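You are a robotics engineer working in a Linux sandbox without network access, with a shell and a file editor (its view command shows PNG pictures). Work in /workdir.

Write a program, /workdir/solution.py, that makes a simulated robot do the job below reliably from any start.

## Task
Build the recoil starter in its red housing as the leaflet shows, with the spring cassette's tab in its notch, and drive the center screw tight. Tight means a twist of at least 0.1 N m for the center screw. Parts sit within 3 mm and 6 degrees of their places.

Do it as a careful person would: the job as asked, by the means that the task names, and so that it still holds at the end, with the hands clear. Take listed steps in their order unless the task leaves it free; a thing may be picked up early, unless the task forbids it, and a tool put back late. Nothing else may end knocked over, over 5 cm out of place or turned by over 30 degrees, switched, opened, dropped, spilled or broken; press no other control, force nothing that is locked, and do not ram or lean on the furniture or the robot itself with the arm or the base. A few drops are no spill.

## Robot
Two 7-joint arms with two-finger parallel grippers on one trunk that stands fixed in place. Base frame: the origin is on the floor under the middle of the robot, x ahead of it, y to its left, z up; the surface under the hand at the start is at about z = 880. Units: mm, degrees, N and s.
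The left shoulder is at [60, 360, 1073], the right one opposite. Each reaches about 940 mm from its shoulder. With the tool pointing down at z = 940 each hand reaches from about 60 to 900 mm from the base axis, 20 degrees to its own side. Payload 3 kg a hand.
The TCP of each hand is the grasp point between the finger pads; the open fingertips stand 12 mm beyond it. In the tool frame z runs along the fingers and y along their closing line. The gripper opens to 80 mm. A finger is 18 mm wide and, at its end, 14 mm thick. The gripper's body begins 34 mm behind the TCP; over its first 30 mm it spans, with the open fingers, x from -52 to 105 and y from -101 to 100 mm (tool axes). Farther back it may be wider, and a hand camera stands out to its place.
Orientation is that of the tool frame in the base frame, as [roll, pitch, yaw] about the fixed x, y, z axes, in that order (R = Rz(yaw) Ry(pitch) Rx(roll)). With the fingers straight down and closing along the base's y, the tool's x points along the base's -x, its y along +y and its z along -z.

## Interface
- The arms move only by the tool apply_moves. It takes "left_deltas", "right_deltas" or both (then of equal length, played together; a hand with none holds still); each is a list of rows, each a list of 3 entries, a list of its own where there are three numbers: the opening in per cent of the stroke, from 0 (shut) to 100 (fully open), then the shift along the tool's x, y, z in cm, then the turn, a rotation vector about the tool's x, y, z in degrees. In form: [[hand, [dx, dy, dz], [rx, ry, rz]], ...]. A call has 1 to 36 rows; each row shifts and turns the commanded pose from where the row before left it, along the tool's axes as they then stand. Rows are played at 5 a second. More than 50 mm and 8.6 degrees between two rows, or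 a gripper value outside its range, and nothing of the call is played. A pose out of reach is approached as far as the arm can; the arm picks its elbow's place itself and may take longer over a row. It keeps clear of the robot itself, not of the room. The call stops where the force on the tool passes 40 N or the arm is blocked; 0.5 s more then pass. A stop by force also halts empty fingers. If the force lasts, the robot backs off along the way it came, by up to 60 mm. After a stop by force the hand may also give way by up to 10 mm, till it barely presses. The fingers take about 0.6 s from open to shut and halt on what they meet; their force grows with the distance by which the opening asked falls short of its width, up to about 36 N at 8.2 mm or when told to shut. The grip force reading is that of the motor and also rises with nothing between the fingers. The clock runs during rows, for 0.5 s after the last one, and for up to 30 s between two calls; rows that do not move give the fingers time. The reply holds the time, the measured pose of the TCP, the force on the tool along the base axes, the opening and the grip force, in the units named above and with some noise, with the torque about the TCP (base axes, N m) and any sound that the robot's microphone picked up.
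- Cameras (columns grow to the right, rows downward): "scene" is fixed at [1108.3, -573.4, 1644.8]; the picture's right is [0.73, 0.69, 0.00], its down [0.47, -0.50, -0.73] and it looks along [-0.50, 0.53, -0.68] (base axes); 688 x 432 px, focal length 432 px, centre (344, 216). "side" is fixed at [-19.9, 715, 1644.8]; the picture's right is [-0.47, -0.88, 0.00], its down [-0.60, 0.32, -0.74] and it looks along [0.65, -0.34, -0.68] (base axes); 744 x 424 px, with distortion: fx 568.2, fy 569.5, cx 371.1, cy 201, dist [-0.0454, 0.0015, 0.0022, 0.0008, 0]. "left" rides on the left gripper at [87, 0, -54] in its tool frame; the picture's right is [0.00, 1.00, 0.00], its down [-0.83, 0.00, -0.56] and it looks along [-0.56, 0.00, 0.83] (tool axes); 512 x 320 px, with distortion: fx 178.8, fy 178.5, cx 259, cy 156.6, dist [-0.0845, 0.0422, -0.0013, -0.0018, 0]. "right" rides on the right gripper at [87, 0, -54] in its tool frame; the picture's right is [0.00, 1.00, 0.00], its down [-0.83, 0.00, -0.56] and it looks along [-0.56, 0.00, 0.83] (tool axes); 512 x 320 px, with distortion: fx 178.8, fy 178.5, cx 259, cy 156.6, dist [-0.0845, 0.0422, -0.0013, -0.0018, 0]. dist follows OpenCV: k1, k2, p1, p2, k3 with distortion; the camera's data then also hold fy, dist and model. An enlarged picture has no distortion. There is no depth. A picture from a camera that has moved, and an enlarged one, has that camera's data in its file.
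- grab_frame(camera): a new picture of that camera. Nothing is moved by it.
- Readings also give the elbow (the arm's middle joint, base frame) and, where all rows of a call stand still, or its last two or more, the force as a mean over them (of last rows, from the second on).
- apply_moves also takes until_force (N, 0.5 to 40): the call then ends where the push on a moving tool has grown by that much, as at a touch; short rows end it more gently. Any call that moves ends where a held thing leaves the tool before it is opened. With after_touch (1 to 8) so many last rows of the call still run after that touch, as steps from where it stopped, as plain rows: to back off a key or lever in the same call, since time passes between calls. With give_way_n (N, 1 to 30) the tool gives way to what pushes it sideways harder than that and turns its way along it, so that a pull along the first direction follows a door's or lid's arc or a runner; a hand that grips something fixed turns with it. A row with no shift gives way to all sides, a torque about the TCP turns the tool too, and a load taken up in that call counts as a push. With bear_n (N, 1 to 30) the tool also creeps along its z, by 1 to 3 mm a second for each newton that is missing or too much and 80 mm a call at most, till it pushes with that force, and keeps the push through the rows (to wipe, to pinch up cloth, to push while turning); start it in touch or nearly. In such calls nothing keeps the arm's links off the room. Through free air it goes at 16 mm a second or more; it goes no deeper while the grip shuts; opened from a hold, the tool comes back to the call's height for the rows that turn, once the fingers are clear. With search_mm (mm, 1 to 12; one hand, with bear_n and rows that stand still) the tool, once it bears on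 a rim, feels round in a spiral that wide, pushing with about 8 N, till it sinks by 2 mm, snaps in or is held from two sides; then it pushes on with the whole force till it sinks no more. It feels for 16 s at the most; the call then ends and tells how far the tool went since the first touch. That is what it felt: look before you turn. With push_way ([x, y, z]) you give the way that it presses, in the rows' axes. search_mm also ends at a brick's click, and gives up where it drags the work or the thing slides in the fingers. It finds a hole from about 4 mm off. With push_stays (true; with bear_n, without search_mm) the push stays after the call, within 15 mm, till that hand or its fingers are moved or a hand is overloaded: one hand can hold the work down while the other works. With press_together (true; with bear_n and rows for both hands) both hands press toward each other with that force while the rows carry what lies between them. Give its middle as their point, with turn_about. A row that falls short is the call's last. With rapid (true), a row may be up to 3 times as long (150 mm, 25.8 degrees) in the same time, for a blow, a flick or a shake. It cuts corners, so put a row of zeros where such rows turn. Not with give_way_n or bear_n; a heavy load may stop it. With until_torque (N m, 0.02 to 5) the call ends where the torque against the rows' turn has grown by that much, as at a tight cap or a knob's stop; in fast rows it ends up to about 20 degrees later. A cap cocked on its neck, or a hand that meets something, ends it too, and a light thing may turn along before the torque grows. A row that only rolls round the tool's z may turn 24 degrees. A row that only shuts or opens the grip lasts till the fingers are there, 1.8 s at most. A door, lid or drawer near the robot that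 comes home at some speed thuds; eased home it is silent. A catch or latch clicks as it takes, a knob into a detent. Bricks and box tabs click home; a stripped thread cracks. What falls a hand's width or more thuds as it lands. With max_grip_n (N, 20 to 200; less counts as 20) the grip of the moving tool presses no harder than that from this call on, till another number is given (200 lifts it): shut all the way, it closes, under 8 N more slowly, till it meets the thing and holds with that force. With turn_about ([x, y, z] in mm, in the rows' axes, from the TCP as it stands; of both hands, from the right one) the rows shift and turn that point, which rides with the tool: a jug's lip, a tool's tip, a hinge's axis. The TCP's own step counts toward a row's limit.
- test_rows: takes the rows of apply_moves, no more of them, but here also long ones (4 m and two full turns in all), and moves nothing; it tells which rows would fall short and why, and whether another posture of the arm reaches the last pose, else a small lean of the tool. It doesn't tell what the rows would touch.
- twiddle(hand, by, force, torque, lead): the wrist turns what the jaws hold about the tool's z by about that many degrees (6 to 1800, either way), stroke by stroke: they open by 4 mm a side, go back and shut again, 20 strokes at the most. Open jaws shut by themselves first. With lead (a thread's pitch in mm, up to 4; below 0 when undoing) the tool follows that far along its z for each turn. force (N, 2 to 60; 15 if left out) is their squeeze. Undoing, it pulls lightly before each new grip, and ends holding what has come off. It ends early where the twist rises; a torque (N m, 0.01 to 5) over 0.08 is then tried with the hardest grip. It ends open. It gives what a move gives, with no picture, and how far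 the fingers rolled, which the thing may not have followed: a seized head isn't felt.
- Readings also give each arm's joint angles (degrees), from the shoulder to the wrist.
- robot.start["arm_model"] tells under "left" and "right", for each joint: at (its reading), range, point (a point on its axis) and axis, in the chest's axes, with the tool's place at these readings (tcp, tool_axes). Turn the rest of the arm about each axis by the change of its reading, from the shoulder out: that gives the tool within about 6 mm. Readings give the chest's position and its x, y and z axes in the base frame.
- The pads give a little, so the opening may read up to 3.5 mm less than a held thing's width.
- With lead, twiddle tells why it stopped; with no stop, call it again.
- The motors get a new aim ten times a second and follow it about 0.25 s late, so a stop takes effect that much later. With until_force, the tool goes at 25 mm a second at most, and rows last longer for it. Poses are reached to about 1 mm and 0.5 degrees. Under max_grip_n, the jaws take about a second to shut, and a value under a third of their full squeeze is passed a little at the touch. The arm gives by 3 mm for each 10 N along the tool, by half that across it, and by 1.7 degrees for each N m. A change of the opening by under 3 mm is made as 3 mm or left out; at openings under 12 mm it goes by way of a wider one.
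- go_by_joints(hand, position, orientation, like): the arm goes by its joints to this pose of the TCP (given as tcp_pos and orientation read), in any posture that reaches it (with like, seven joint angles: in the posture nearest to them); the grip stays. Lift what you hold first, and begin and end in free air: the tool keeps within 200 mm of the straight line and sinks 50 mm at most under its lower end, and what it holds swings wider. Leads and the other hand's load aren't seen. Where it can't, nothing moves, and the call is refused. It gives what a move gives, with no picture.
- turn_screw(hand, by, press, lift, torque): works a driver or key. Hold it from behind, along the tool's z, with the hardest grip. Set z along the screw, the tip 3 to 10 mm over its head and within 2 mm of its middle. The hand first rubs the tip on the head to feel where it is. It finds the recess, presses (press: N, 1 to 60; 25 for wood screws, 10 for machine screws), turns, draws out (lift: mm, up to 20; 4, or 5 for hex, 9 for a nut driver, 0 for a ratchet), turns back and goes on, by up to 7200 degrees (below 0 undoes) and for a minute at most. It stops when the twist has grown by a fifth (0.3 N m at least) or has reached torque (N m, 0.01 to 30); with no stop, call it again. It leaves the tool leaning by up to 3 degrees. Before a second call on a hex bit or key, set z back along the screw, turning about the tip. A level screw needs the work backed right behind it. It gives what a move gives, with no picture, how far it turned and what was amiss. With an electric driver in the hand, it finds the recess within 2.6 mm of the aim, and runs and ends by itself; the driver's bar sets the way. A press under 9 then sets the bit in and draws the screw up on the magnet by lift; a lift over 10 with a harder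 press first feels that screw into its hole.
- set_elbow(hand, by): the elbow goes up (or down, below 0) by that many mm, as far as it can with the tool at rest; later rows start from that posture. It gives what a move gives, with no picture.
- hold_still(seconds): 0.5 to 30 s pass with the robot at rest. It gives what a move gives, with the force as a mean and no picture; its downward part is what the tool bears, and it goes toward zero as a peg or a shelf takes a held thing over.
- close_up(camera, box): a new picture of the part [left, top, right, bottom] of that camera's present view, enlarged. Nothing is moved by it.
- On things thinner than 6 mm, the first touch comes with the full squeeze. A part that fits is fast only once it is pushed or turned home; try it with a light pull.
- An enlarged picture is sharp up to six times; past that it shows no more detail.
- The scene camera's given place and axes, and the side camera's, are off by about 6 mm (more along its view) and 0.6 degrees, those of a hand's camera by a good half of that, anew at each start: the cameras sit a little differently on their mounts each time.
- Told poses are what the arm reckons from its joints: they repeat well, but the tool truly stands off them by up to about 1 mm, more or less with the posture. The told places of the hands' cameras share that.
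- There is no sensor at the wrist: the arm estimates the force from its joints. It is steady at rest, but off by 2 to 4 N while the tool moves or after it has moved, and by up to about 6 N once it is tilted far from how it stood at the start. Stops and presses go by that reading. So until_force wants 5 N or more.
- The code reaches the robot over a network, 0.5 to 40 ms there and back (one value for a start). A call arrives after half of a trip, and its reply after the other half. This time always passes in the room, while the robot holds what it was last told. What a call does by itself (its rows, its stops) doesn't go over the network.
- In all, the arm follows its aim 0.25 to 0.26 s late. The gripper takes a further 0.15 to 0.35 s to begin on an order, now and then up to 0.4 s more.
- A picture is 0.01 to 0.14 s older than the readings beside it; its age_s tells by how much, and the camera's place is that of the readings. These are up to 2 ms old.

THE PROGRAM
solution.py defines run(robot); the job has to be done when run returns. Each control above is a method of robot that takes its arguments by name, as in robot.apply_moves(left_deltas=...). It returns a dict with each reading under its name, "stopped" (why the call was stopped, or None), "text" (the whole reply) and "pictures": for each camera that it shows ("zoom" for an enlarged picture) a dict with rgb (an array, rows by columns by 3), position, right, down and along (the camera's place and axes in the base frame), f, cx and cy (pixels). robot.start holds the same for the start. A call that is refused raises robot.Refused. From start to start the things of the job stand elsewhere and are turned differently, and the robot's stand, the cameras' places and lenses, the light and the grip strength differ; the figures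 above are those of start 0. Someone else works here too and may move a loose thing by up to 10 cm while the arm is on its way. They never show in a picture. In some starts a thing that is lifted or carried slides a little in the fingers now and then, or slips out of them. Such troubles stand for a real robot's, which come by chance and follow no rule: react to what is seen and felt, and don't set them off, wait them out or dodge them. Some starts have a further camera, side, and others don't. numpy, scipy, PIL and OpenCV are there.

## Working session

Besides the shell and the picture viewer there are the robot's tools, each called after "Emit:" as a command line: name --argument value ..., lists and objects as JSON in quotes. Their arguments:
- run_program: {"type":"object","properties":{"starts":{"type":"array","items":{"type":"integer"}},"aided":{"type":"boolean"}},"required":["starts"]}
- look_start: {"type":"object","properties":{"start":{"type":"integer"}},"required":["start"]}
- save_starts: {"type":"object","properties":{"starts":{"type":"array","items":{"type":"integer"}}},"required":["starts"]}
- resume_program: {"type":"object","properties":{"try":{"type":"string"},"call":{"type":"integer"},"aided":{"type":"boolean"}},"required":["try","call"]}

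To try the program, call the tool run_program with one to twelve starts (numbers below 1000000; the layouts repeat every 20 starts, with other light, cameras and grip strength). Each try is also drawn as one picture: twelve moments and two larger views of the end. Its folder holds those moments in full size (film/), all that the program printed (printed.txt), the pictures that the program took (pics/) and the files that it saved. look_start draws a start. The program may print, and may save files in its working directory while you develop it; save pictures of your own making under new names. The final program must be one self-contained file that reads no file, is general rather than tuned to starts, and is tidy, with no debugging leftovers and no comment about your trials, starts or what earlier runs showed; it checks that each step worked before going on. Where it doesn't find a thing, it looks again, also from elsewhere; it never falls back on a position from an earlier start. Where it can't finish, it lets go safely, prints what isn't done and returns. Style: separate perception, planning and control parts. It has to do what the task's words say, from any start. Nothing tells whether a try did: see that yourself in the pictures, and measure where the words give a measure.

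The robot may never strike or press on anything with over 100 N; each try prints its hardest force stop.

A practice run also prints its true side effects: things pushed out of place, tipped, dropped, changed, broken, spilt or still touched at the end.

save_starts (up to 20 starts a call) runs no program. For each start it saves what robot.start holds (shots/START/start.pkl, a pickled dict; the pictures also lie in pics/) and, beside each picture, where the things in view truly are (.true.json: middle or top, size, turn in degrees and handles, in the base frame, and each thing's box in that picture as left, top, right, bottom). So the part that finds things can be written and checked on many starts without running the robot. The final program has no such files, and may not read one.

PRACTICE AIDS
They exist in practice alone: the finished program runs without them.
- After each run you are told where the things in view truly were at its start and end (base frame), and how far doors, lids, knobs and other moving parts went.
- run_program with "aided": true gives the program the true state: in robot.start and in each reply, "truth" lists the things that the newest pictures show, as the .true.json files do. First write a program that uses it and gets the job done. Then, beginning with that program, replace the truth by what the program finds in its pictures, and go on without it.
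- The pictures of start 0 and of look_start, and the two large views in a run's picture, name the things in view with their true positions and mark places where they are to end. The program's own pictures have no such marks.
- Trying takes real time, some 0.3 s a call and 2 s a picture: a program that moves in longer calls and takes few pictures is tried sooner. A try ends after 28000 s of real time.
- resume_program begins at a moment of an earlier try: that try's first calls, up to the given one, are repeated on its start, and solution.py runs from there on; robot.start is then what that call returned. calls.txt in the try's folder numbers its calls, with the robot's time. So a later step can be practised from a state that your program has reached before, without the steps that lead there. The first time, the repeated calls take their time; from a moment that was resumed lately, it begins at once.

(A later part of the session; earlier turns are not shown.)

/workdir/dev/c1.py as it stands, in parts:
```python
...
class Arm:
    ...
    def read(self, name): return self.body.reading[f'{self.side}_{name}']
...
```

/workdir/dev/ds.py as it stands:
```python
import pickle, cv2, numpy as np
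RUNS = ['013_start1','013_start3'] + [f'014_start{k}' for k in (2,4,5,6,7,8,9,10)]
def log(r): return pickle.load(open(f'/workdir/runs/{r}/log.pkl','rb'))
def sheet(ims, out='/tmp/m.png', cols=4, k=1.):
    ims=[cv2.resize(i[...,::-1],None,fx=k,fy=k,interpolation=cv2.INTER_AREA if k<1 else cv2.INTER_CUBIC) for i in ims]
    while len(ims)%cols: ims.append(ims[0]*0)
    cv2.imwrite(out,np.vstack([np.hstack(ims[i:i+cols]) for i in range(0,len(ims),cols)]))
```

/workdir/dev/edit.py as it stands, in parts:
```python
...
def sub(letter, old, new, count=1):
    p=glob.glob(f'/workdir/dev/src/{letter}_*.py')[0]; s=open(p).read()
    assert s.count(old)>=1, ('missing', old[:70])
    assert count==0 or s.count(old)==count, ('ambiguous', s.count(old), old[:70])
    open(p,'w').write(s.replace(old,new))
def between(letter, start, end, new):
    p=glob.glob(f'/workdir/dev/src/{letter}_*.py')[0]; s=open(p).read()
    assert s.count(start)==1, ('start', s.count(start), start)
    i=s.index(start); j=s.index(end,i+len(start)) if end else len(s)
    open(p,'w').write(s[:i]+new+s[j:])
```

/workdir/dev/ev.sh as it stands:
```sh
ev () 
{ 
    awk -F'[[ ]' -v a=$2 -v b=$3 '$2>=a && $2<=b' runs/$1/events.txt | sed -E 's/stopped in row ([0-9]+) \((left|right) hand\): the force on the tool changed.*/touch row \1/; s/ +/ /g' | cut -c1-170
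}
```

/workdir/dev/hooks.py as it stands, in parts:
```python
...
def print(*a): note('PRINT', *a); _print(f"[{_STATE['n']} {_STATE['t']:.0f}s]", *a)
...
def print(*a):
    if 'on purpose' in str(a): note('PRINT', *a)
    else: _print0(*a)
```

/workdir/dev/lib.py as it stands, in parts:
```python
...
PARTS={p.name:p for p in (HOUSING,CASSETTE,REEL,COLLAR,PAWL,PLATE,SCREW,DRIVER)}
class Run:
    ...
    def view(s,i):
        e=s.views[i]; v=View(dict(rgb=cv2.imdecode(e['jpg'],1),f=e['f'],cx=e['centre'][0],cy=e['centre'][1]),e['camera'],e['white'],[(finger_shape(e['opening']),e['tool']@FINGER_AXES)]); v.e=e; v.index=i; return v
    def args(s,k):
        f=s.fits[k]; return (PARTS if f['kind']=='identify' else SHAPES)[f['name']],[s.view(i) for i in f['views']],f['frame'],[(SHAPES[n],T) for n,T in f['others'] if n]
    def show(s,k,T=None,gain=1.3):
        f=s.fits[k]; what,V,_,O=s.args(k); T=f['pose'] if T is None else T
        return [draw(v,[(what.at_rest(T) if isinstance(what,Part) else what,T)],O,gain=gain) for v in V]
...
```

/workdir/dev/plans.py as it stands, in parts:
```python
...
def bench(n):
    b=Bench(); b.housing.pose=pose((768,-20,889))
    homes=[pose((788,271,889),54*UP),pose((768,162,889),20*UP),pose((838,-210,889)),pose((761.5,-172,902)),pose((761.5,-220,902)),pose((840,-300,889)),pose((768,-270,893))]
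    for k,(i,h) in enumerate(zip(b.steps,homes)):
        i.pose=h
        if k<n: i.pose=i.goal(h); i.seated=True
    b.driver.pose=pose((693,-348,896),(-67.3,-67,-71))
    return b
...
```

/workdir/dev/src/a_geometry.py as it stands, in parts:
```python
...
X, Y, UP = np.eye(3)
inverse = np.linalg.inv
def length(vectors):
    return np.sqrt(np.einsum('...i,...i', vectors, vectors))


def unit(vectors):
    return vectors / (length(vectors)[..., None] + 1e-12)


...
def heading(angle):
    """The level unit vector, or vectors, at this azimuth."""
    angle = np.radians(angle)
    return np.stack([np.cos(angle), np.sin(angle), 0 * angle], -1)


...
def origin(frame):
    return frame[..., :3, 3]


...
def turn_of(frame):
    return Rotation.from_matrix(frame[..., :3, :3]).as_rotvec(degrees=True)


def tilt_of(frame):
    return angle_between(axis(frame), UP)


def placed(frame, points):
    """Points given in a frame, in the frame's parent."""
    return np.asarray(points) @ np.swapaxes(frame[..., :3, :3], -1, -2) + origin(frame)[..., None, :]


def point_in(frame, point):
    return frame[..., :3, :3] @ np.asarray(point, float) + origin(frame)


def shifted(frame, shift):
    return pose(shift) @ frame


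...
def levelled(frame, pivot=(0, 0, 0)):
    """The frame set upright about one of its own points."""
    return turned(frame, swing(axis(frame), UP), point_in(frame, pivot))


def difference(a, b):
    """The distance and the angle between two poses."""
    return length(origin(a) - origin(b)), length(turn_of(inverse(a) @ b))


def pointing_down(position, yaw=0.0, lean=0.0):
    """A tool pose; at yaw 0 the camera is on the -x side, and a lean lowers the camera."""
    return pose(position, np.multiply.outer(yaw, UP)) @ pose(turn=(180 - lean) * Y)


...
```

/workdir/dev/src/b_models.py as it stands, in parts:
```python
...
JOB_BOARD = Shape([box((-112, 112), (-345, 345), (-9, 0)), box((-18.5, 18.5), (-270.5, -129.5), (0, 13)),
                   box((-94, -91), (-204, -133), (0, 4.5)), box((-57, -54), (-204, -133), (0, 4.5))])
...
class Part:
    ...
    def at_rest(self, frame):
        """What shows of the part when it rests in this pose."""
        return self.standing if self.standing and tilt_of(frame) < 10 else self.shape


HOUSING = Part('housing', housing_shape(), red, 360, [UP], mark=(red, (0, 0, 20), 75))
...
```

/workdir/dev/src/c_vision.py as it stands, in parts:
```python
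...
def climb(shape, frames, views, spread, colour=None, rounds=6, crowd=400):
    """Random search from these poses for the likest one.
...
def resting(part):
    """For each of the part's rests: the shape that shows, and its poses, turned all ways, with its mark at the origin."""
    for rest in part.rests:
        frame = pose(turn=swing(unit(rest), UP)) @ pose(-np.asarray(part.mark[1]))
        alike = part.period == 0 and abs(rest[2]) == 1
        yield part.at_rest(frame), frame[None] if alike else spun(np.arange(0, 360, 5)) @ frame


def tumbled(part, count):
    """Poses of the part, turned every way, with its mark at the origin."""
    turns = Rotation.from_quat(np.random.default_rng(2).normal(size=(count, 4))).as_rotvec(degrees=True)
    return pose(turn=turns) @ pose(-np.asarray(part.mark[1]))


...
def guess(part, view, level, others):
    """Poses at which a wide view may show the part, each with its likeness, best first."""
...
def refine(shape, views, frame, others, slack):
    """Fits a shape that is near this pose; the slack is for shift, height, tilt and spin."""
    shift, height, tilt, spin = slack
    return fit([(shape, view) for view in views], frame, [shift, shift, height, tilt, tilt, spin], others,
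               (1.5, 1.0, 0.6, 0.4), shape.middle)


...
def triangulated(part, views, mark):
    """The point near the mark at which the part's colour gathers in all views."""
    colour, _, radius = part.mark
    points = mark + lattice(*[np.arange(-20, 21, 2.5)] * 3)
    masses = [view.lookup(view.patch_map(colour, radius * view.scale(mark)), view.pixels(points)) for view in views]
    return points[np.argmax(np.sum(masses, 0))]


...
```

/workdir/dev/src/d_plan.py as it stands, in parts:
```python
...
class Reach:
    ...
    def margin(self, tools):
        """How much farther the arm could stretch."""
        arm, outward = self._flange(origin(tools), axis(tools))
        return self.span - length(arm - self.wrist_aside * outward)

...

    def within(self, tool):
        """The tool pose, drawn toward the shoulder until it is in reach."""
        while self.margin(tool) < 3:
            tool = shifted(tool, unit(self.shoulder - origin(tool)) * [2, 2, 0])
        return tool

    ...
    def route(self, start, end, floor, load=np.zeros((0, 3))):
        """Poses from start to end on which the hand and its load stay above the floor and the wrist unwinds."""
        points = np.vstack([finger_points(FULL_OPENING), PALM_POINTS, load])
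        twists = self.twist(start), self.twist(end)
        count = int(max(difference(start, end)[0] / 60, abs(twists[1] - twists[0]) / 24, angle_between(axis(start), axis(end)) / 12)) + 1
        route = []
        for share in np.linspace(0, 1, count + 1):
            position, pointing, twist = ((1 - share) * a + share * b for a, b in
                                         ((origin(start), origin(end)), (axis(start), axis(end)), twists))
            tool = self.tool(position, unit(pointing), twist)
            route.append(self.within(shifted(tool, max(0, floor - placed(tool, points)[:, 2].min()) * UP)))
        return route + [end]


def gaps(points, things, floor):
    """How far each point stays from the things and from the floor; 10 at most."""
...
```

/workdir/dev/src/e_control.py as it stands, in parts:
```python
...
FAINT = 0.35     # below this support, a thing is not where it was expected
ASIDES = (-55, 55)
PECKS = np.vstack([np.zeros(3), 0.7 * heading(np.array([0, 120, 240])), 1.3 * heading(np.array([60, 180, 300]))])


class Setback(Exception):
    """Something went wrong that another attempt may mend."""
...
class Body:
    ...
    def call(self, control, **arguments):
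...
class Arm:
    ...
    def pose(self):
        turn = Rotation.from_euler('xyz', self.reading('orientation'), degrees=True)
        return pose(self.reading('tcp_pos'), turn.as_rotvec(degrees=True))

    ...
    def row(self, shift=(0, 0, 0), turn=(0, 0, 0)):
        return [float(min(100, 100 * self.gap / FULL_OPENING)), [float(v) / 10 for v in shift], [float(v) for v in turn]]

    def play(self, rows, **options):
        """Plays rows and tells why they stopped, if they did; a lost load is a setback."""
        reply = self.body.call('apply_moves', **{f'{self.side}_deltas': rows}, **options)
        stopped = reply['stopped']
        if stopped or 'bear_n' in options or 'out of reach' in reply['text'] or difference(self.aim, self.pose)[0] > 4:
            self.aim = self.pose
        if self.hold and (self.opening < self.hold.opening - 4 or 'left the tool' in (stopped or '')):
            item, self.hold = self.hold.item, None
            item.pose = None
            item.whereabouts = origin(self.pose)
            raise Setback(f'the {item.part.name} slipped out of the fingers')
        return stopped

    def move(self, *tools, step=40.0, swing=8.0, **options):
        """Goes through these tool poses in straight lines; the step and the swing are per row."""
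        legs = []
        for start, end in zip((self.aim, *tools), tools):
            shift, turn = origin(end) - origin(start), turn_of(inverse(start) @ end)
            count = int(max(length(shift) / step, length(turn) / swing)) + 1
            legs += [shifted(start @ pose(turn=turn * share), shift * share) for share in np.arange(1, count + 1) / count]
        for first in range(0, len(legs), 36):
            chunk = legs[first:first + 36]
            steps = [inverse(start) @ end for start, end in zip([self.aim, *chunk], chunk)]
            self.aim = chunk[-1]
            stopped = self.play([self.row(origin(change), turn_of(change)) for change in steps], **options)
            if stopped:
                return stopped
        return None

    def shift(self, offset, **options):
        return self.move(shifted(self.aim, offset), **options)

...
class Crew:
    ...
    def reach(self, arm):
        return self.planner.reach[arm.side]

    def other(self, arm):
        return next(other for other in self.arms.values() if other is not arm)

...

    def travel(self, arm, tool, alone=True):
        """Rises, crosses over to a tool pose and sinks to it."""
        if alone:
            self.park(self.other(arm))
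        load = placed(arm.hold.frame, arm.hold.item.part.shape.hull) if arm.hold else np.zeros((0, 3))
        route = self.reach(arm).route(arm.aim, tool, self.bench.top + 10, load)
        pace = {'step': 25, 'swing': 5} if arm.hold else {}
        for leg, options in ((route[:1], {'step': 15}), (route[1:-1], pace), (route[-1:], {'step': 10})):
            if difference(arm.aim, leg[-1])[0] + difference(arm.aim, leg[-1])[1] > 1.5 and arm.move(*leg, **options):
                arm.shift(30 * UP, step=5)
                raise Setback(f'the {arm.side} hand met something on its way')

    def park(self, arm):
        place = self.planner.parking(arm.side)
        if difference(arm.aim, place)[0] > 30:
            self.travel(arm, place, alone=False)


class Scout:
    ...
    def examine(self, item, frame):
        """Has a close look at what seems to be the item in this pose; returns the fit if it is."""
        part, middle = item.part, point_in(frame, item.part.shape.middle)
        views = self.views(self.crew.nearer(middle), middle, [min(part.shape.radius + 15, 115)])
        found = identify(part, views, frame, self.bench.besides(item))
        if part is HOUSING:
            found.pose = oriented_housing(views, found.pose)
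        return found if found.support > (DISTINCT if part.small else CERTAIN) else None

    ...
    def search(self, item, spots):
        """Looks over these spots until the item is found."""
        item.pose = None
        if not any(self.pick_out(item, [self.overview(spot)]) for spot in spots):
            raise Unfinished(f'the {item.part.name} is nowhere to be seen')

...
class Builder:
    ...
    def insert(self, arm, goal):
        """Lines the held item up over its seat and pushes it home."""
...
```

```bash
cd /workdir; cat > /tmp/ed.py <<'EOF'
import sys; sys.path.insert(0,'/workdir/dev'); from edit import *
sub('e', '''    def play(self, rows, **options):
        """Plays rows and tells why they stopped, if they did; a lost load is a setback."""
        reply = self.body.call('apply_moves', **{f'{self.side}_deltas': rows}, **options)
        stopped = reply['stopped']
        if stopped or 'bear_n' in options or 'out of reach' in reply['text'] or difference(self.aim, self.pose)[0] > 4:
            self.aim = self.pose
''', '''    def play(self, rows, end=None, **options):
        """Plays rows that lead to this end and tells why they stopped, if they did; a lost load is a setback."""
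        reply = self.body.call('apply_moves', **{f'{self.side}_deltas': rows}, **options)
        end = self.aim if end is None else end
        short, off = OUT_OF_REACH in reply['text'], max(difference(end, self.pose)) > 4
        stopped = reply['stopped'] or (OUT_OF_REACH if short and off else None)
        self.aim = self.pose if stopped or short or off or 'bear_n' in options else end
''')
between('e', '''        legs = []
        for start, end in zip((self.aim, *tools), tools):''', '''    def shift(self, offset''', '''        while tools:
            tools = [tool for leg in zip((self.aim, *tools), tools) for tool in between(*leg, step, swing)]
            chunk, tools = tools[:36], tools[36:]
            changes = [inverse(start) @ end for start, end in zip((self.aim, *chunk), chunk)]
            stopped = self.play([self.row(origin(change), turn_of(change)) for change in changes], chunk[-1], **options)
            if stopped:
                return stopped
        return None

''')
sub('a', '''def pointing_down(''', '''def between(start, end, step, angle):
    """Poses on the straight way from start to end, less than this step and this angle apart."""
    shift, turn = origin(end) - origin(start), turn_of(inverse(start) @ end)
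    count = int(max(length(shift) / step, length(turn) / angle)) + 1
    return [shifted(start @ pose(turn=turn * share), shift * share) for share in np.arange(1, count + 1) / count]


def pointing_down(''')
sub('e', "ASIDES = (-55, 55)\n", "ASIDES = (-55, 55)\nOUT_OF_REACH = 'out of reach'\n")
between('e', '''    def travel(self, arm, tool, alone=True):''', '''    def park(self, arm):''', '''    def cross(self, arm, tool):
        """Rises, crosses over to a tool pose and sinks to it; tells why it stopped, if it did."""
        load = placed(arm.hold.frame, arm.hold.item.part.shape.hull) if arm.hold else np.zeros((0, 3))
        route = self.reach(arm).route(arm.aim, tool, self.bench.top + 10, load)
        pace = {'step': 25, 'swing': 5} if arm.hold else {}
        for leg, options in ((route[:1], {'step': 15}), (route[1:-1], pace), (route[-1:], {'step': 10})):
            stopped = sum(difference(arm.aim, leg[-1])) > 1.5 and arm.move(*leg, **options)
            if stopped:
                return stopped
        return None

    def travel(self, arm, tool, alone=True):
        """Goes to a tool pose; where the arm falls short, it draws in and goes on from there."""
        if alone:
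            self.park(self.other(arm))
        for _ in range(3):
            stopped = self.cross(arm, tool)
            if stopped != OUT_OF_REACH:
                break
            arm.move(self.reach(arm).within(shifted(arm.aim, 10 * UP), 30), step=10)
        if stopped:
            arm.shift(30 * UP, step=5)
            raise Setback(f'the {arm.side} hand was stopped on its way')

''')
sub('d', '''    def within(self, tool):
        """The tool pose, drawn toward the shoulder until it is in reach."""
        while self.margin(tool) < 3:''', '''    def within(self, tool, margin=3):
        """The tool pose, drawn toward the shoulder until it is in reach."""
        while self.margin(tool) < margin:''')
sub('d', '''            route.append(self.within(shifted(tool, max(0, floor - placed(tool, points)[:, 2].min()) * UP)))
''', '''            tool = shifted(tool, max(0, floor - placed(tool, points)[:, 2].min()) * UP)
            route.append(self.within(tool, 20 if 0 < share < 1 else 3))
''')
EOF
python3 /tmp/ed.py; cat dev/edit.py; grep -n "between" dev/src/*.py
```

```text
import glob
def sub(letter, old, new, count=1):
    p=glob.glob(f'/workdir/dev/src/{letter}_*.py')[0]; s=open(p).read()
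    assert s.count(old)>=1, ('missing', old[:70])
    assert count==0 or s.count(old)==count, ('ambiguous', s.count(old), old[:70])
    open(p,'w').write(s.replace(old,new))
def between(letter, start, end, new):
    p=glob.glob(f'/workdir/dev/src/{letter}_*.py')[0]; s=open(p).read()
    assert s.count(start)==1, ('start', s.count(start), start)
    i=s.index(start); j=s.index(end,i+len(start)) if end else len(s)
    open(p,'w').write(s[:i]+new+s[j:])
dev/src/a_geometry.py:47:def angle_between(a, b):
dev/src/a_geometry.py:78:    return angle_between(axis(frame), UP)
dev/src/a_geometry.py:105:    return unit(np.cross(start, end) + 1e-9 * X) * angle_between(start, end)[..., None]
dev/src/a_geometry.py:114:    """The distance and the angle between two poses."""
dev/src/a_geometry.py:118:def between(start, end, step, angle):
dev/src/a_geometry.py:203:    """Edge samples on a straight edge between faces with these normals."""
dev/src/b_models.py:189:    point: tuple        # between the pads
dev/src/c_vision.py:324:    return min(angle_between(UP @ unspun(part, frame)[:3, :3], rest) for rest in part.rests)
dev/src/d_plan.py:82:        """The gap between the screw's head and the plate."""
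dev/src/d_plan.py:165:        count = int(max(difference(start, end)[0] / 60, abs(twists[1] - twists[0]) / 24, angle_between(axis(start), axis(end)) / 12)) + 1
dev/src/d_plan.py:232:        tilts = angle_between(axis(tools), -UP)
dev/src/d_plan.py:261:    """Pinches from above on whatever of the part comes between the pads, good enough to move it aside."""
dev/src/d_plan.py:278:        costs = (12 + (angle_between(spots[0] - spots[1], Y) / 10) ** 2 + 10 * np.max(slips, 0) ** 2
dev/src/d_plan.py:406:            costs += reach.strain(tools) + (angle_between(axis(tools), -UP) / 40) ** 2
dev/src/e_control.py:91:            tools = [tool for leg in zip((self.aim, *tools), tools) for tool in between(*leg, step, swing)]
dev/src/e_control.py:145:        """Turns what stands between the fingers; tells whether it became too hard."""
dev/src/e_control.py:602:            if length(driver.middle - point_in(home, DRIVER.shape.middle)) < 15 and angle_between(axis(driver.pose), axis(home)) < 10:
```

```bash
cd /workdir; for s in 102 103 104; do echo == $s; grep -E "identify .* examine|DROPPED|PRINT" runs/027_start$s/events.txt | awk '/DROPPED/{f=1} f' | sed -E 's/ d \[.*//; s/ +/ /g; s/identify//; s/examine//' | cut -c1-150; done
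```

```text
== 102
[114 177s] DROPPED spring cassette [([776.0, 78.0, 910.0], -68.0, 46)]
[114 177s] PRINT Trying again: (dropped on purpose).
[120 183s] #51  spring cassette  sup 0.56 [782.5, 79.6, 908.4, -29.2, -40.5, 29.1]
[124 188s] #54  spring cassette  sup 0.30 [727.2, 144.6, 900.0, 109.2, -80.0, -46.9]
[127 197s] PRINT Trying again: the spring cassette is no longer where it was.
[132 203s] #58  spring cassette  sup 0.61 [782.6, 81.0, 907.5, -23.1, -37.8, 32.2]
[156 240s] PRINT Trying again: the spring cassette had to be moved first.
[161 244s] #62  spring cassette  sup 0.69 [546.1, 6.6, 878.9, -0.1, -0.1, 65.0]
[178 269s] DROPPED spring cassette [([688.0, 120.0, 894.0], -41.0, 0)]
[178 269s] PRINT Trying again: (dropped on purpose).
[186 280s] #66  spring cassette  sup 0.68 [691.6, 124.2, 887.9, -0.0, -0.0, 47.8]
[202 304s] DROPPED spring cassette [([691.0, 119.0, 894.0], -41.0, 0)]
[202 304s] PRINT Trying again: (dropped on purpose).
[210 316s] #70  spring cassette  sup 0.65 [694.3, 123.3, 888.7, 3.2, -1.2, 47.6]
[214 321s] #73  spring cassette  sup 0.42 [678.5, 249.8, 889.9, -110.1, -79.0, 59.1]
[254 382s] #82  rope reel  sup 0.90 [767.7, 164.9, 888.3, 0.1, -0.0, 20.7]
[269 402s] DROPPED rope reel [([758.0, 44.0, 938.0], -82.0, 3)]
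[269 402s] PRINT Trying again: (dropped on purpose).
[275 407s] #86  rope reel  sup 0.84 [757.8, 45.3, 925.5, -3.3, 2.6, -171.6]
[292 427s] DROPPED rope reel [([763.0, 133.0, 916.0], -83.0, 15)]
[292 427s] PRINT Trying again: (dropped on purpose).
[298 432s] #90  rope reel  sup 0.82 [764.6, 132.0, 902.8, 13.4, -17.2, -170.6]
[315 453s] DROPPED rope reel [([771.0, 98.0, 926.0], -85.0, 27)]
[315 453s] PRINT Trying again: (dropped on purpose).
[321 458s] #94  rope reel  sup 0.76 [772.0, 92.8, 914.0, -25.8, -6.9, 7.0]
[354 505s] PRINT built
== 103
[93 150s] DROPPED spring cassette [([777.0, 5.0, 921.0], -68.0, 51)]
[93 150s] PRINT Trying again: (dropped on purpose).
[99 156s] #39  spring cassette  sup 0.42 [818.5, 75.0, 921.6, -26.1, -146.8, 61.4]
[103 161s] #42  spring cassette  sup 0.59 [787.3, 3.8, 916.3, 15.3, -132.3, 69.5]
[113 178s] PRINT Trying again: the fingers did not get a hold on the spring cassette.
[119 188s] #46  spring cassette  sup 0.81 [779.8, 15.6, 896.5, -3.5, 3.2, 11.5]
[138 217s] DROPPED spring cassette [([778.0, 151.0, 919.0], -79.0, 4)]
[138 217s] PRINT Trying again: (dropped on purpose).
[144 224s] #50  spring cassette  sup 0.71 [783.3, 151.5, 912.4, -5.9, -0.2, 9.8]
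[162 244s] DROPPED spring cassette [([808.0, 222.0, 903.0], -77.0, 18)]
[162 244s] PRINT Trying again: (dropped on purpose).
[168 249s] #54  spring cassette  sup 0.48 [827.6, 259.0, 871.9, -0.5, 0.3, -16.3]
[172 255s] #57  spring cassette  sup 0.38 [681.8, 193.2, 888.6, 57.7, 49.8, 85.6]
[176 260s] #60  spring cassette  sup 0.26 [810.9, 87.7, 923.5, 51.3, 131.6, 98.0]
[182 269s] #63  spring cassette  sup 0.83 [798.2, 287.9, 888.6, -0.1, -0.0, 8.0]
[219 330s] #72  rope reel  sup 0.90 [767.9, 162.3, 889.1, 0.1, -0.1, -159.6]
[234 349s] DROPPED rope reel [([777.0, 32.0, 942.0], -80.0, 14)]
[234 349s] PRINT Trying again: (dropped on purpose).
[242 357s] #76  rope reel  sup 0.29 [806.4, 26.6, 876.2, -127.3, -42.0, -23.4]
[250 373s] #79  rope reel  sup 0.38 [785.6, 38.8, 902.2, 0.0, 0.0, -141.4]
[264 390s] #82  rope reel  sup 0.32 [377.3, 84.1, 890.2, 118.3, 7.5, 129.3]
[271 399s] #85  rope reel  sup 0.38 [375.7, -153.9, 885.8, -81.7, 41.0, -105.5]
[285 415s] #88  rope reel  sup 0.61 [339.8, -280.6, 905.4, -6.8, 66.8, -10.8]
[288 420s] PRINT Trying again: the rope reel is no longer where it was.
[293 425s] #92  rope reel  sup 0.44 [339.2, -262.4, 908.0, 144.4, -31.2, -81.1]
[299 432s] #95  rope reel  sup 0.46 [348.2, -384.8, 897.1, 17.8, 64.9, 27.0]
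[305 442s] #98  rope reel  sup 0.43 [340.2, -220.4, 893.0, 14.2, 48.6, 30.3]
[313 456s] #101  rope reel  sup 0.38 [364.0, -66.6, 920.8, 43.3, 63.3, 57.8]
[318 464s] #104  rope reel  sup 0.34 [341.9, 265.9, 907.7, 14.1, 64.0, 20.6]
[324 472s] #107  rope reel  sup 0.30 [320.8, 341.0, 931.2, -10.0, 54.0, -19.4]
[328 477s] #110  rope reel  sup 0.39 [347.9, 188.8, 927.7, 7.5, 65.9, 11.4]
[328 477s] PRINT STOPPED the rope reel is nowhere to be seen
== 104
[93 140s] DROPPED spring cassette [([764.0, 22.0, 902.0], -78.0, 6)]
[93 140s] PRINT Trying again: (dropped on purpose).
[99 145s] #39  spring cassette  sup 0.64 [769.4, 20.7, 897.0, -0.0, 0.1, 7.7]
[110 167s] PRINT Trying again: the spring cassette slipped out of the fingers.
[117 176s] #43  spring cassette  sup 0.79 [623.5, 1.0, 879.9, -0.1, -0.0, 56.8]
[134 199s] DROPPED spring cassette [([754.0, 20.0, 902.0], -70.0, 6)]
[134 199s] PRINT Trying again: (dropped on purpose).
[142 211s] #47  spring cassette  sup 0.69 [758.9, 19.3, 897.1, -0.0, -0.0, 15.7]
[154 230s] PRINT Trying again: the fingers did not get a hold on the spring cassette.
[160 241s] #51  spring cassette  sup 0.67 [760.8, 20.2, 896.6, -6.6, -1.6, 18.4]
[164 255s] PRINT Trying again: the spring cassette is no longer where it was.
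[170 266s] #55  spring cassette  sup 0.64 [760.5, 19.5, 898.0, -0.0, -0.0, 14.9]
[185 290s] DROPPED spring cassette [([713.0, 88.0, 894.0], -73.0, 0)]
[185 290s] PRINT Trying again: (dropped on purpose).
[193 301s] #59  spring cassette  sup 0.74 [717.1, 89.2, 888.6, -0.0, -0.1, 16.1]
[231 358s] #68  rope reel  sup 0.92 [769.1, 163.5, 889.2, 0.0, -0.1, -159.5]
[245 377s] DROPPED rope reel [([761.0, 113.0, 920.0], -75.0, 19)]
[245 377s] PRINT Trying again: (dropped on purpose).
[251 382s] #72  rope reel  sup 0.79 [762.9, 109.2, 907.4, 8.8, -26.1, -162.2]
[266 401s] DROPPED rope reel [([769.0, 98.0, 926.0], -80.0, 27)]
[266 401s] PRINT Trying again: (dropped on purpose).
[272 406s] #76  rope reel  sup 0.78 [770.4, 92.5, 915.2, -26.3, -5.5, 11.5]
[285 423s] DROPPED rope reel [([764.0, 109.0, 923.0], -83.0, 22)]
[285 423s] PRINT Trying again: (dropped on purpose).
[291 429s] #80  rope reel  sup 0.78 [764.9, 104.1, 911.0, 6.7, -32.7, -169.1]
[326 478s] PRINT built
```

```bash
cd /workdir; . dev/ev.sh; ev 027_start103 234 252 | cut -c1-200; cat > /tmp/a.py <<'EOF'
exec(open('/workdir/dev/lib.py').read())
r=Run('027_start103')
ims=r.show(76)+r.show(88)
i0=r.fits[76]['views'][0]
ims=[r.view(i0-1).rgb.astype(np.uint8), r.view(r.fits[79]['views'][0]-1).rgb.astype(np.uint8)]+ims
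sheet(ims,cols=2)
EOF
OMP_NUM_THREADS=1 python3 /tmp/a.py
```

```text
[234 349s] DROPPED rope reel [([777.0, 32.0, 942.0], -80.0, 14)]
[234 349s] PRINT Trying again: (dropped on purpose).
[236 351s] guess rope reel 61 [([786.0, 34.0, 893.0], 0, 0.13)] 0.1s
[238 353s] guess rope reel 62 [([831.0, 37.0, 877.0], 0, 0.35)] 0.1s
[242 357s] #74 track rope reel identify sup 0.12 [806.3, 26.6, 876.2, -127.3, -42.0, -23.4] d [-0.1 -0. -0.1 0. -0. -0. ] 0.1s
[242 357s] #75 track rope reel identify sup 0.72 [806.4, 26.6, 876.2, -127.3, -42.0, -23.4] d [ 0.1 0. -0. 0. 0. 0. ] 0.1s
[242 357s] #76 identify rope reel examine sup 0.29 [806.4, 26.6, 876.2, -127.3, -42.0, -23.4] d [-24.3 -10.8 -0.4 -6.9 159.1 70.4] 1.1s
[245 364s] guess rope reel 65 [([796.0, 78.0, 887.0], 0, 0.37), ([660.0, -202.0, 950.0], 97, 0.23)] 0.2s
[250 373s] #77 track rope reel identify sup 0.36 [785.4, 38.8, 901.9, -0.1, -0.0, -141.5] d [-0.2 -0. -0.3 -0.1 0.1 -0. ] 0.1s
[250 373s] #78 track rope reel identify sup 0.39 [785.5, 39.1, 902.4, 0.2, 0.5, -141.5] d [-0.1 0.3 0.1 0.4 -0. -0. ] 0.1s
[250 373s] #79 identify rope reel examine sup 0.38 [785.6, 38.8, 902.2, 0.0, 0.0, -141.4] d [-10.6 -39.7 14.9 0. 0. -88.2] 1.2s
[252 376s] guess rope reel 68 [([788.0, 14.0, 890.0], 0, 0.07)] 0.1s
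```

View /tmp/m.png

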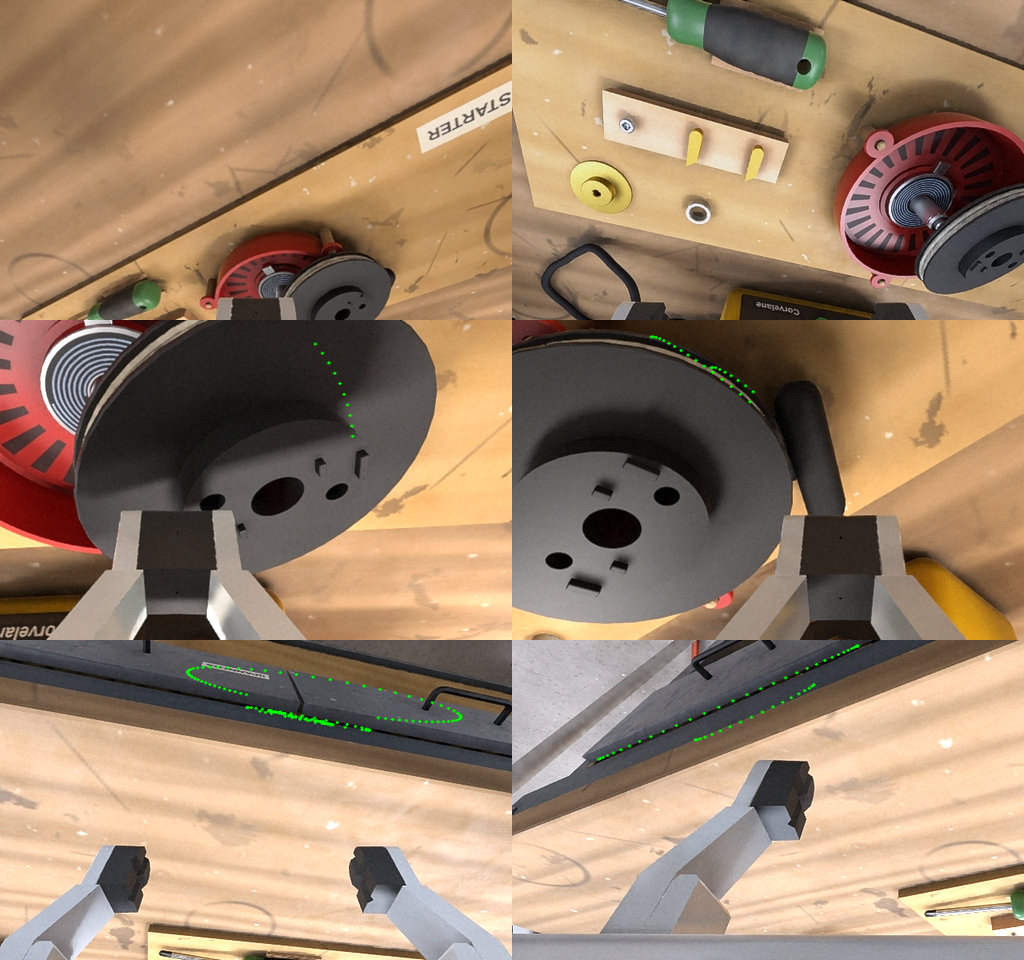

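```bash
cd /workdir; ls -t /tmp/*.py dev/*.py | head -30; for f in /tmp/t1.py /tmp/t2.py /tmp/t3.py; do echo "== $f"; cat $f | cut -c1-220; done
```

```text
/tmp/a.py
/tmp/ed.py
/tmp/x.py
dev/hooks.py
/tmp/t.py
/tmp/t4.py
/tmp/t5.py
dev/plans.py
dev/drops.py
/tmp/f1.py
dev/fall.py
dev/resume.py
/tmp/t2.py
/tmp/t1.py
dev/lib.py
/tmp/t3.py
/tmp/e.py
dev/strokes.py
dev/pecks.py
/tmp/x2.py
dev/edit.py
/tmp/x1.py
dev/par.py
dev/ds.py
dev/c1.py
dev/e10.py
dev/e9.py
dev/e8.py
dev/e7.py
dev/e6.py
== /tmp/t1.py
__name__='x'
exec(open('/workdir/dev/plans.py').read())
def chain(b,it):
    P=Planner(start,b); out=''; t=time.time()
    for k in range(5):
        p=P.delivery(it)
        if p: out+=f' {"RELAY" if p.onward else "DIRECT"} {p.side} {p.width}>{p.onward and p.onward.width} {p.cost:.0f} {vec(p.grasp)}'; break
        p=P.removal(it)
        if p: out+=f' remove({p.width} {p.cost:.0f})'; it.pose=p.goal; continue
        p=P.nudge(it)
        if p: out+=f' nudge({p.cost:.0f})->{origin(p.goal)[:2].round()}'; it.pose=p.goal; continue
        out+=' STUCK'; break
    print(it.part.name,out,'%.0fs'%(time.time()-t),flush=True)
for n in ():
    b=bench(n); chain(b,b.steps[n])
p=Planner(start,bench(7)).driving(); print(p.side,vec(p.grasp),p.cost)
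for T in (pose([769.04,-84.81,915.48],[6.67,-22.73,120.2]),pose([699.2,-119.6,893.6],[67.9,70.5,68.8])):
    b=bench(3); b.steps[3].pose=T; chain(b,b.steps[3])
== /tmp/t2.py
__name__='x'
exec(open('/workdir/dev/plans.py').read())
b=bench(3); it=b.steps[3]; it.pose=pose([769.04,-84.81,915.48],[6.67,-22.73,120.2]); P=Planner(start,b)
print(axis(it.pose), placed(it.pose,[[0,0,0],[0,0,9],[25,-4,0],[25,-4,9]]), gaps(placed(it.pose,PAWL.shape.hull),P.obstacles(it),889).min())
g=Grasps(PAWL,PAWL.jaws[3]); T=(it.pose@g.tools).reshape(-1,4,4); G=g.tools.reshape(-1,4,4); tilt=angle_between(axis(T),-UP); ok=tilt<30; T=T[ok]; G=G[ok]; th=P.obstacles(it)
names=[n for n in 'housing cassette reel collar pawl2 plate screw driver board keep'.split()]
f=np.array([clearance(T,finger_points(8.6+8),[t],880) for t in th]); s=clearance(G,finger_points(14.6),g.itself,-np.inf); pm=clearance(T,PALM_POINTS,th,889); st=P.reach['right'].strain(T,53)
for k in np.argsort(-f.min(0))[:8]: print(vec(G[k]),tilt[ok][k].round(),f[:4,k],s[k].round(1),pm[k].round(1),st[k])
c=P.taking(it,g,'right'); print(np.isfinite(c).sum(),c.min())
foot = np.array([*it.middle[:2], lowest(PAWL.shape, it.pose)]); goal=pose(P.open_spot, 40 * UP) @ shifted(it.pose, -foot)
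l,_=P.leaving(it,g,'right',goal,48); print(np.isfinite(l).sum(),l.min(),(l+c).min())
== /tmp/t3.py
import sys
seed=int(sys.argv[1]); __name__='x'
exec(open('/workdir/dev/plans.py').read())
rng=np.random.default_rng(seed)
for trial in range(14):
    n=rng.choice([3,4,3,4,6,6,2,5]); b=bench(n); P=Planner(start,b); it=b.steps[n]
    rests=it.part.rests[1:]; rest=rests[rng.integers(len(rests))]
    while True:
        xy=(rng.uniform(700,850),rng.uniform(-310,-90)); yaw=rng.uniform(0,360); it.pose=lie(it.part,rest,xy,yaw)
        h=placed(it.pose,it.part.shape.hull); 
        if gaps(h[h[:,2]>890],P.obstacles(it),889).min()>0: break
    out=f'{n} {it.part.name} {rest} {np.round(xy)} {yaw:.0f}:'; t=time.time()
    for k in range(5):
        p=P.delivery(it)
        if p: out+=f' {"RELAY" if p.onward else "DIRECT"} {p.side} {p.width}>{p.onward and p.onward.width} {p.cost:.0f}'; break
        p=P.removal(it)
        if p: out+=f' remove({p.cost:.0f})'; it.pose=p.goal; continue
        p=P.nudge(it)
        if p: out+=f' nudge({p.cost:.0f})->{origin(p.goal)[:2].round()}'; it.pose=p.goal; continue
        out+=' STUCK'; break
    print(out,'%.0fs'%(time.time()-t),flush=True)
```

```bash
cd /workdir; cat > dev/dropset.py <<'EOF'
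exec(open('/workdir/dev/lib.py').read())
import re, ast, time
def cases(pattern='runs/0[12][0-9]_start*'):
    for d in sorted(glob.glob(pattern)):
        try: L=open(d+'/events.txt').read().split('\n')
        except Exception: continue
        if not any('DROPPED' in l for l in L): continue
        r=Run(d[5:])
        for i,l in enumerate(L):
            m=re.search(r'DROPPED (.*?) (\[.*\])$',l)
            if not m: continue
            truth=ast.literal_eval(m[2]); 
            if not truth: continue
            rest=[]
            for l2 in L[i+2:]:
                if 'PRINT' in l2 or 'TAKEN' in l2 or 'DELIVERY' in l2: break
                rest.append(l2)
            G=[int(x) for l2 in rest for x in re.findall(r'guess '+m[1]+r' (\d+)',l2)]
            F=[int(x) for l2 in rest for x in re.findall(r'#(\d+) identify',l2)]
            if not G or not F: continue
            yield r,PARTS[m[1]],truth,G,F
def miss(part,T,truth): 
    return min(((length(point_in(T,part.shape.middle)-np.array(c)),t) for c,_,t in truth))
EOF
cat > /tmp/g1.py <<'EOF'
exec(open('/workdir/dev/dropset.py').read())
for r,part,truth,G,F in cases():
    O=r.args(F[0])[3]; t=time.time()
    g=guess(part,r.view(G[0]),889,O)
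    print(r.name,part.name[-8:],G[0],[(int(miss(part,f,truth)[0]),int(tilt_of(f)),round(float(s),2)) for f,s in g[:3]],'tilt',[t for _,_,t in truth],'%.1f'%(time.time()-t))
EOF
OMP_NUM_THREADS=1 python3 /tmp/g1.py
```

```text
Traceback (most recent call last):
  File "/tmp/g1.py", line 2, in <module>
    for r,part,truth,G,F in cases():
                            ~~~~~^^
  File "<string>", line 12, in cases
SyntaxError: invalid syntax. Perhaps you forgot a comma?
```

```bash
cd /workdir; python3 - <<'EOF'
p='/workdir/dev/dropset.py'; s=open(p).read()
s=s.replace("m=re.search(r'DROPPED (.*?) (\\[.*\\])$',l)","m=re.search(r'DROPPED ([a-z ]*?) (?:\\[[^(]*\\] )?(\\[\\(.*\\])$',l)")
s=s.replace("truth=ast.literal_eval(m[2]); ","truth=[t[-3:] for t in ast.literal_eval(m[2])]")
open(p,'w').write(s)
EOF
OMP_NUM_THREADS=1 python3 /tmp/g1.py
```

```text
020_start23 pawl 87 [(85, 0, 0.76), (173, 71, 0.55), (154, 68, 0.53)] tilt [90, 0] 1.5
020_start23 pawl 92 [(5, 53, 0.53), (159, 98, 0.44), (157, 0, 0.44)] tilt [0, 54] 0.8
021_start24 pawl 68 [(84, 0, 0.77), (8, 0, 0.63), (197, 79, 0.56)] tilt [90, 0] 1.4
022_start26 er screw 129 [(79, 41, 0.36), (37, 80, 0.35), (63, 0, 0.33)] tilt [0, 0] 1.0
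022_start27 er screw 126 [(264, 0, 0.54), (351, 80, 0.46), (5, 43, 0.32)] tilt [78, 0] 0.8
026_start100 cassette 28 [(17, 0, 0.47), (145, 92, 0.43), (84, 0, 0.24)] tilt [22] 0.7
026_start101 cassette 26 [(8, 0, 0.61), (94, 55, 0.28), (108, 88, 0.26)] tilt [19] 0.7
026_start101 cassette 36 [(2, 0, 0.71), (122, 104, 0.61), (83, 133, 0.32)] tilt [0] 0.4
026_start101 cassette 40 [(15, 0, 0.63), (112, 90, 0.32), (107, 60, 0.31)] tilt [20] 0.7
026_start101 ope reel 60 [(19, 0, 0.31)] tilt [10] 0.2
026_start101 ope reel 71 [(46, 0, 0.27)] tilt [14] 0.2
026_start101 ope reel 76 [(10, 0, 0.45)] tilt [9] 0.1
026_start103 cassette 28 [(13, 0, 0.69), (110, 0, 0.07)] tilt [7] 0.3
027_start100 cassette 26 [(10, 0, 0.69), (204, 101, 0.26), (118, 0, 0.07)] tilt [7] 0.5
027_start100 cassette 30 [(13, 0, 0.71), (196, 134, 0.25), (115, 0, 0.23)] tilt [7] 0.6
027_start102 cassette 36 [(10, 0, 0.7), (89, 96, 0.35), (95, 59, 0.28)] tilt [46] 0.6
027_start102 cassette 48 [(1, 0, 0.74), (121, 103, 0.57), (83, 0, 0.2)] tilt [0] 0.4
027_start102 cassette 52 [(2, 0, 0.73), (119, 102, 0.6), (91, 118, 0.21)] tilt [0] 0.4
027_start102 ope reel 67 [(6, 0, 0.55)] tilt [3] 0.1
027_start102 ope reel 71 [(4, 0, 0.57)] tilt [15] 0.2
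027_start102 ope reel 75 [(24, 0, 0.3)] tilt [27] 0.2
027_start103 cassette 28 [(73, 62, 0.51), (11, 126, 0.47), (206, 72, 0.28)] tilt [51] 0.8
027_start103 cassette 37 [(1, 0, 0.8), (76, 81, 0.46), (96, 91, 0.37)] tilt [4] 0.6
027_start103 cassette 41 [(13, 0, 0.6), (135, 75, 0.44), (125, 92, 0.41)] tilt [18] 0.6
027_start103 ope reel 61 [(38, 118, 0.06)] tilt [14] 0.2
027_start104 cassette 28 [(11, 0, 0.69), (114, 0, 0.06)] tilt [6] 0.3
027_start104 cassette 36 [(9, 0, 0.67), (82, 65, 0.58), (194, 76, 0.21)] tilt [6] 0.7
027_start104 cassette 46 [(13, 0, 0.68), (107, 97, 0.59), (133, 95, 0.37)] tilt [0] 0.6
027_start104 ope reel 59 [(16, 0, 0.36)] tilt [19] 0.2
027_start104 ope reel 63 [(22, 0, 0.3)] tilt [27] 0.2
027_start104 ope reel 67 [(12, 0, 0.33)] tilt [22] 0.2
```

```bash
cd /workdir; cat > /tmp/g2.py <<'EOF'
exec(open('/workdir/dev/dropset.py').read())
def steady(part,frame,others):
    H=[f for s,f in others if s is HOUSING.shape][0]
    hull=placed(frame,part.shape.hull); g=gaps(hull,others+[(JOB_BOARD,levelled(H))],origin(H)[2]-9)
    t=hull[g<3]-point_in(frame,part.shape.middle)
    return (t@heading(np.arange(0,360,30)).T).max(0,initial=-99).min(), g.min()
for r,part,truth,G,F in cases('runs/02[67]_start*'):
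  for k in F[:2]:
    part,views,frame,others=r.args(k)
    mark = point_in(frame, part.mark[1])
    marks = mark + unit(mark - views[0].eye) * np.linspace(-20, 20, 9)[:, None]
    stray = max(2.5, part.mark[2] / 8)
    seeds = [(part.shape, shifted(tumbled(part, 4000), triangulated(part, views, mark)), 12),(part.shape, shifted(frame, marks - mark), 12)]
    for shape, frames in resting(part):
        frames = np.vstack([shifted(frames, point) for point in marks])
        seeds += [(shape, frames, 0), (shape, frames, 12)]
    out=[]
    for shape, frames, tilt in seeds:
        start, score = climb(shape, frames, views, [stray, stray, stray, tilt, tilt, 10], part.colour, 7, 600)
        found = refine(part.at_rest(start), views, start, others, (3, 3, tilt + 0.2, 5 * (part.period > 0 or tilt_of(start) > 10)))
        out.append('%d/%d° %.2f+%.2f %d,%d'%(miss(part,found.pose,truth)[0],tilt_of(found.pose),found.support,score,*steady(part,found.pose,others)))
    print(r.name[2:3]+r.name[-3:],k,part.name[-4:],truth[0][2],' | '.join(out[:4]))
EOF
OMP_NUM_THREADS=1 python3 /tmp/g2.py
```

```text
6100 39 ette 22 97/65° 0.21+0.30 11,-7 | 84/127° 0.35+0.28 18,-7 | 87/0° 0.23+0.12 25,-2 | 88/49° 0.28+0.33 13,-7
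6100 42 ette 22 99/125° 0.23+0.29 -2,-6 | 84/51° 0.35+0.35 17,-12 | 89/0° 0.23+0.18 23,-6 | 105/50° 0.24+0.19 -12,0
6101 36 ette 19 10/19° 0.60+0.53 15,-1 | 7/19° 0.53+0.52 11,-1 | 11/0° 0.43+0.42 -2,-6 | 6/20° 0.55+0.53 6,-2
6101 48 ette 0 2/1° 0.58+0.64 23,0 | 10/4° 0.52+0.58 2,0 | 2/0° 0.61+0.65 24,0 | 2/1° 0.58+0.63 15,0
6101 52 ette 20 10/161° 0.43+0.50 11,-2 | 4/20° 0.55+0.52 16,-1 | 6/0° 0.45+0.40 6,-4 | 6/20° 0.52+0.54 5,-2
6101 73 reel 10 71/133° 0.41+0.26 34,-42 | 40/27° 0.26+0.19 42,-14 | 59/0° 0.18+0.18 57,-4 | 45/46° 0.16+0.20 40,-28
6101 76 reel 10 22/164° 0.62+0.33 27,-6 | 1/8° 0.37+0.33 36,-3 | 10/0° 0.25+0.22 37,-5 | 9/21° 0.30+0.26 43,-7
6101 83 reel 14 11/159° 0.76+0.39 -9,-3 | 2/13° 0.48+0.46 -20,-2 | 4/0° 0.27+0.29 21,-4 | 2/13° 0.65+0.63 -13,-2
6101 87 reel 9 6/168° 0.82+0.42 10,-1 | 1/8° 0.47+0.45 7,-1 | 3/0° 0.32+0.32 14,0 | 1/8° 0.54+0.56 14,-1
6103 39 ette 7 0/5° 0.64+0.57 20,0 | 0/6° 0.69+0.58 20,0 | 10/0° 0.56+0.48 21,-1 | 9/5° 0.63+0.51 21,0
7100 36 ette 7 6/5° 0.66+0.55 23,0 | 9/5° 0.65+0.56 24,-1 | 2/0° 0.61+0.60 23,-1 | 0/2° 0.56+0.61 23,0
7100 40 ette 7 11/4° 0.56+0.53 17,-1 | 8/6° 0.68+0.51 23,-1 | 1/0° 0.60+0.58 0,0 | 1/7° 0.64+0.62 22,0
7102 51 ette 46 3/36° 0.53+0.60 21,-5 | 0/49° 0.63+0.66 17,-2 | 3/0° 0.51+0.43 -1,-6 | 2/35° 0.59+0.63 22,-5
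7102 54 ette 46 83/107° 0.30+0.34 2,-6 | 89/127° 0.40+0.35 12,-7 | 80/0° 0.22+0.17 25,-6 | 84/56° 0.24+0.22 11,-6
7102 66 ette 0 0/1° 0.66+0.66 24,-1 | 1/3° 0.66+0.67 24,-2 | 1/0° 0.65+0.69 24,-1 | 1/1° 0.66+0.67 24,-1
7102 70 ette 0 0/3° 0.63+0.67 24,-2 | 2/1° 0.60+0.67 24,-2 | 8/0° 0.57+0.62 24,-2 | 2/1° 0.60+0.65 24,-2
7102 73 ette 0 127/123° 0.46+0.44 7,-18 | 114/116° 0.42+0.46 -5,-4 | 125/0° 0.24+0.16 24,-4 | 125/50° 0.35+0.38 0,-4
7102 86 reel 3 30/158° 0.61+0.31 22,-7 | 1/2° 0.65+0.37 8,0 | 1/0° 0.60+0.45 9,0 | 1/2° 0.77+0.51 9,0
7102 90 reel 15 7/170° 0.84+0.36 -52,-1 | 1/14° 0.92+0.64 18,0 | 4/0° 0.35+0.33 -50,-1 | 1/14° 0.91+0.62 14,-3
7102 94 reel 27 1/26° 0.65+0.41 25,0 | 1/26° 0.64+0.43 28,0 | 5/0° 0.30+0.22 -11,-2 | 0/26° 0.81+0.61 6,0
7103 39 ette 51 56/134° 0.47+0.32 -99,10 | 78/131° 0.53+0.36 8,-7 | 55/0° 0.41+0.16 -99,10 | 67/46° 0.43+0.31 -2,-7
7103 42 ette 51 11/59° 0.60+0.55 14,-4 | 16/117° 0.70+0.58 11,-2 | 11/0° 0.47+0.29 -11,-5 | 11/55° 0.60+0.56 9,-4
7103 50 ette 4 1/4° 0.73+0.72 14,0 | 1/4° 0.71+0.73 14,0 | 1/0° 0.63+0.68 14,0 | 1/5° 0.73+0.73 14,-2
7103 54 ette 18 25/105° 0.41+0.27 3,-6 | 34/49° 0.22+0.21 21,-34 | 50/0° 0.41+0.25 24,-7 | 52/8° 0.44+0.28 25,-13
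7103 57 ette 18 128/70° 0.44+0.40 7,-24 | 126/68° 0.50+0.39 5,-17 | 109/0° 0.20+0.13 25,-4 | 123/53° 0.29+0.37 12,-19
7103 76 reel 14 80/131° 0.60+0.33 38,-54 | 72/50° 0.28+0.24 28,-49 | 55/0° 0.32+0.18 57,-4 | 79/50° 0.26+0.26 36,-55
7103 79 reel 14 44/141° 0.45+0.37 26,-10 | 42/35° 0.30+0.21 37,-18 | 28/0° 0.33+0.19 45,-7 | 41/34° 0.35+0.22 36,-16
7104 39 ette 6 3/5° 0.62+0.44 24,-1 | 10/8° 0.58+0.47 23,-2 | 2/0° 0.61+0.51 24,-1 | 0/6° 0.65+0.50 20,0
7104 47 ette 6 8/3° 0.68+0.48 24,-1 | 9/2° 0.56+0.48 13,0 | 2/0° 0.64+0.51 23,-1 | 0/4° 0.62+0.52 22,0
7104 59 ette 0 7/179° 0.73+0.63 24,-1 | 4/0° 0.62+0.61 24,0 | 1/0° 0.68+0.69 24,0 | 1/0° 0.72+0.69 24,-1
7104 72 reel 19 0/19° 0.69+0.45 33,0 | 0/19° 0.92+0.62 33,0 | 3/0° 0.31+0.23 -32,-3 | 0/19° 0.68+0.49 30,0
7104 76 reel 27 1/26° 0.74+0.51 -16,0 | 1/26° 0.69+0.49 -14,0 | 7/0° 0.29+0.21 -16,-5 | 1/26° 0.91+0.55 21,-2
7104 80 reel 22 8/158° 0.85+0.39 -29,-3 | 0/22° 0.92+0.66 31,-1 | 1/0° 0.28+0.23 -23,-2 | 0/22° 0.68+0.44 33,-1
```

```bash
cd /workdir; cat > /tmp/a.py <<'EOF'
exec(open('/workdir/dev/lib.py').read())
ims=[]
for n,k in (('027_start104',39),('027_start102',66),('027_start102',51)):
    r=Run(n); ims+=r.show(k); print([v.eye for v in r.args(k)[1]])
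sheet(ims,cols=2)
EOF
OMP_NUM_THREADS=1 python3 /tmp/a.py
```

```text
[array([ 659.69,  -13.33, 1041.08]), array([ 732.83,  138.01, 1040.18])]
[array([ 579.48,   73.45, 1042.32]), array([ 638.77,  228.44, 1042.72])]
[array([ 669.32,   33.83, 1042.23]), array([ 730.13,  187.63, 1042.13])]
```

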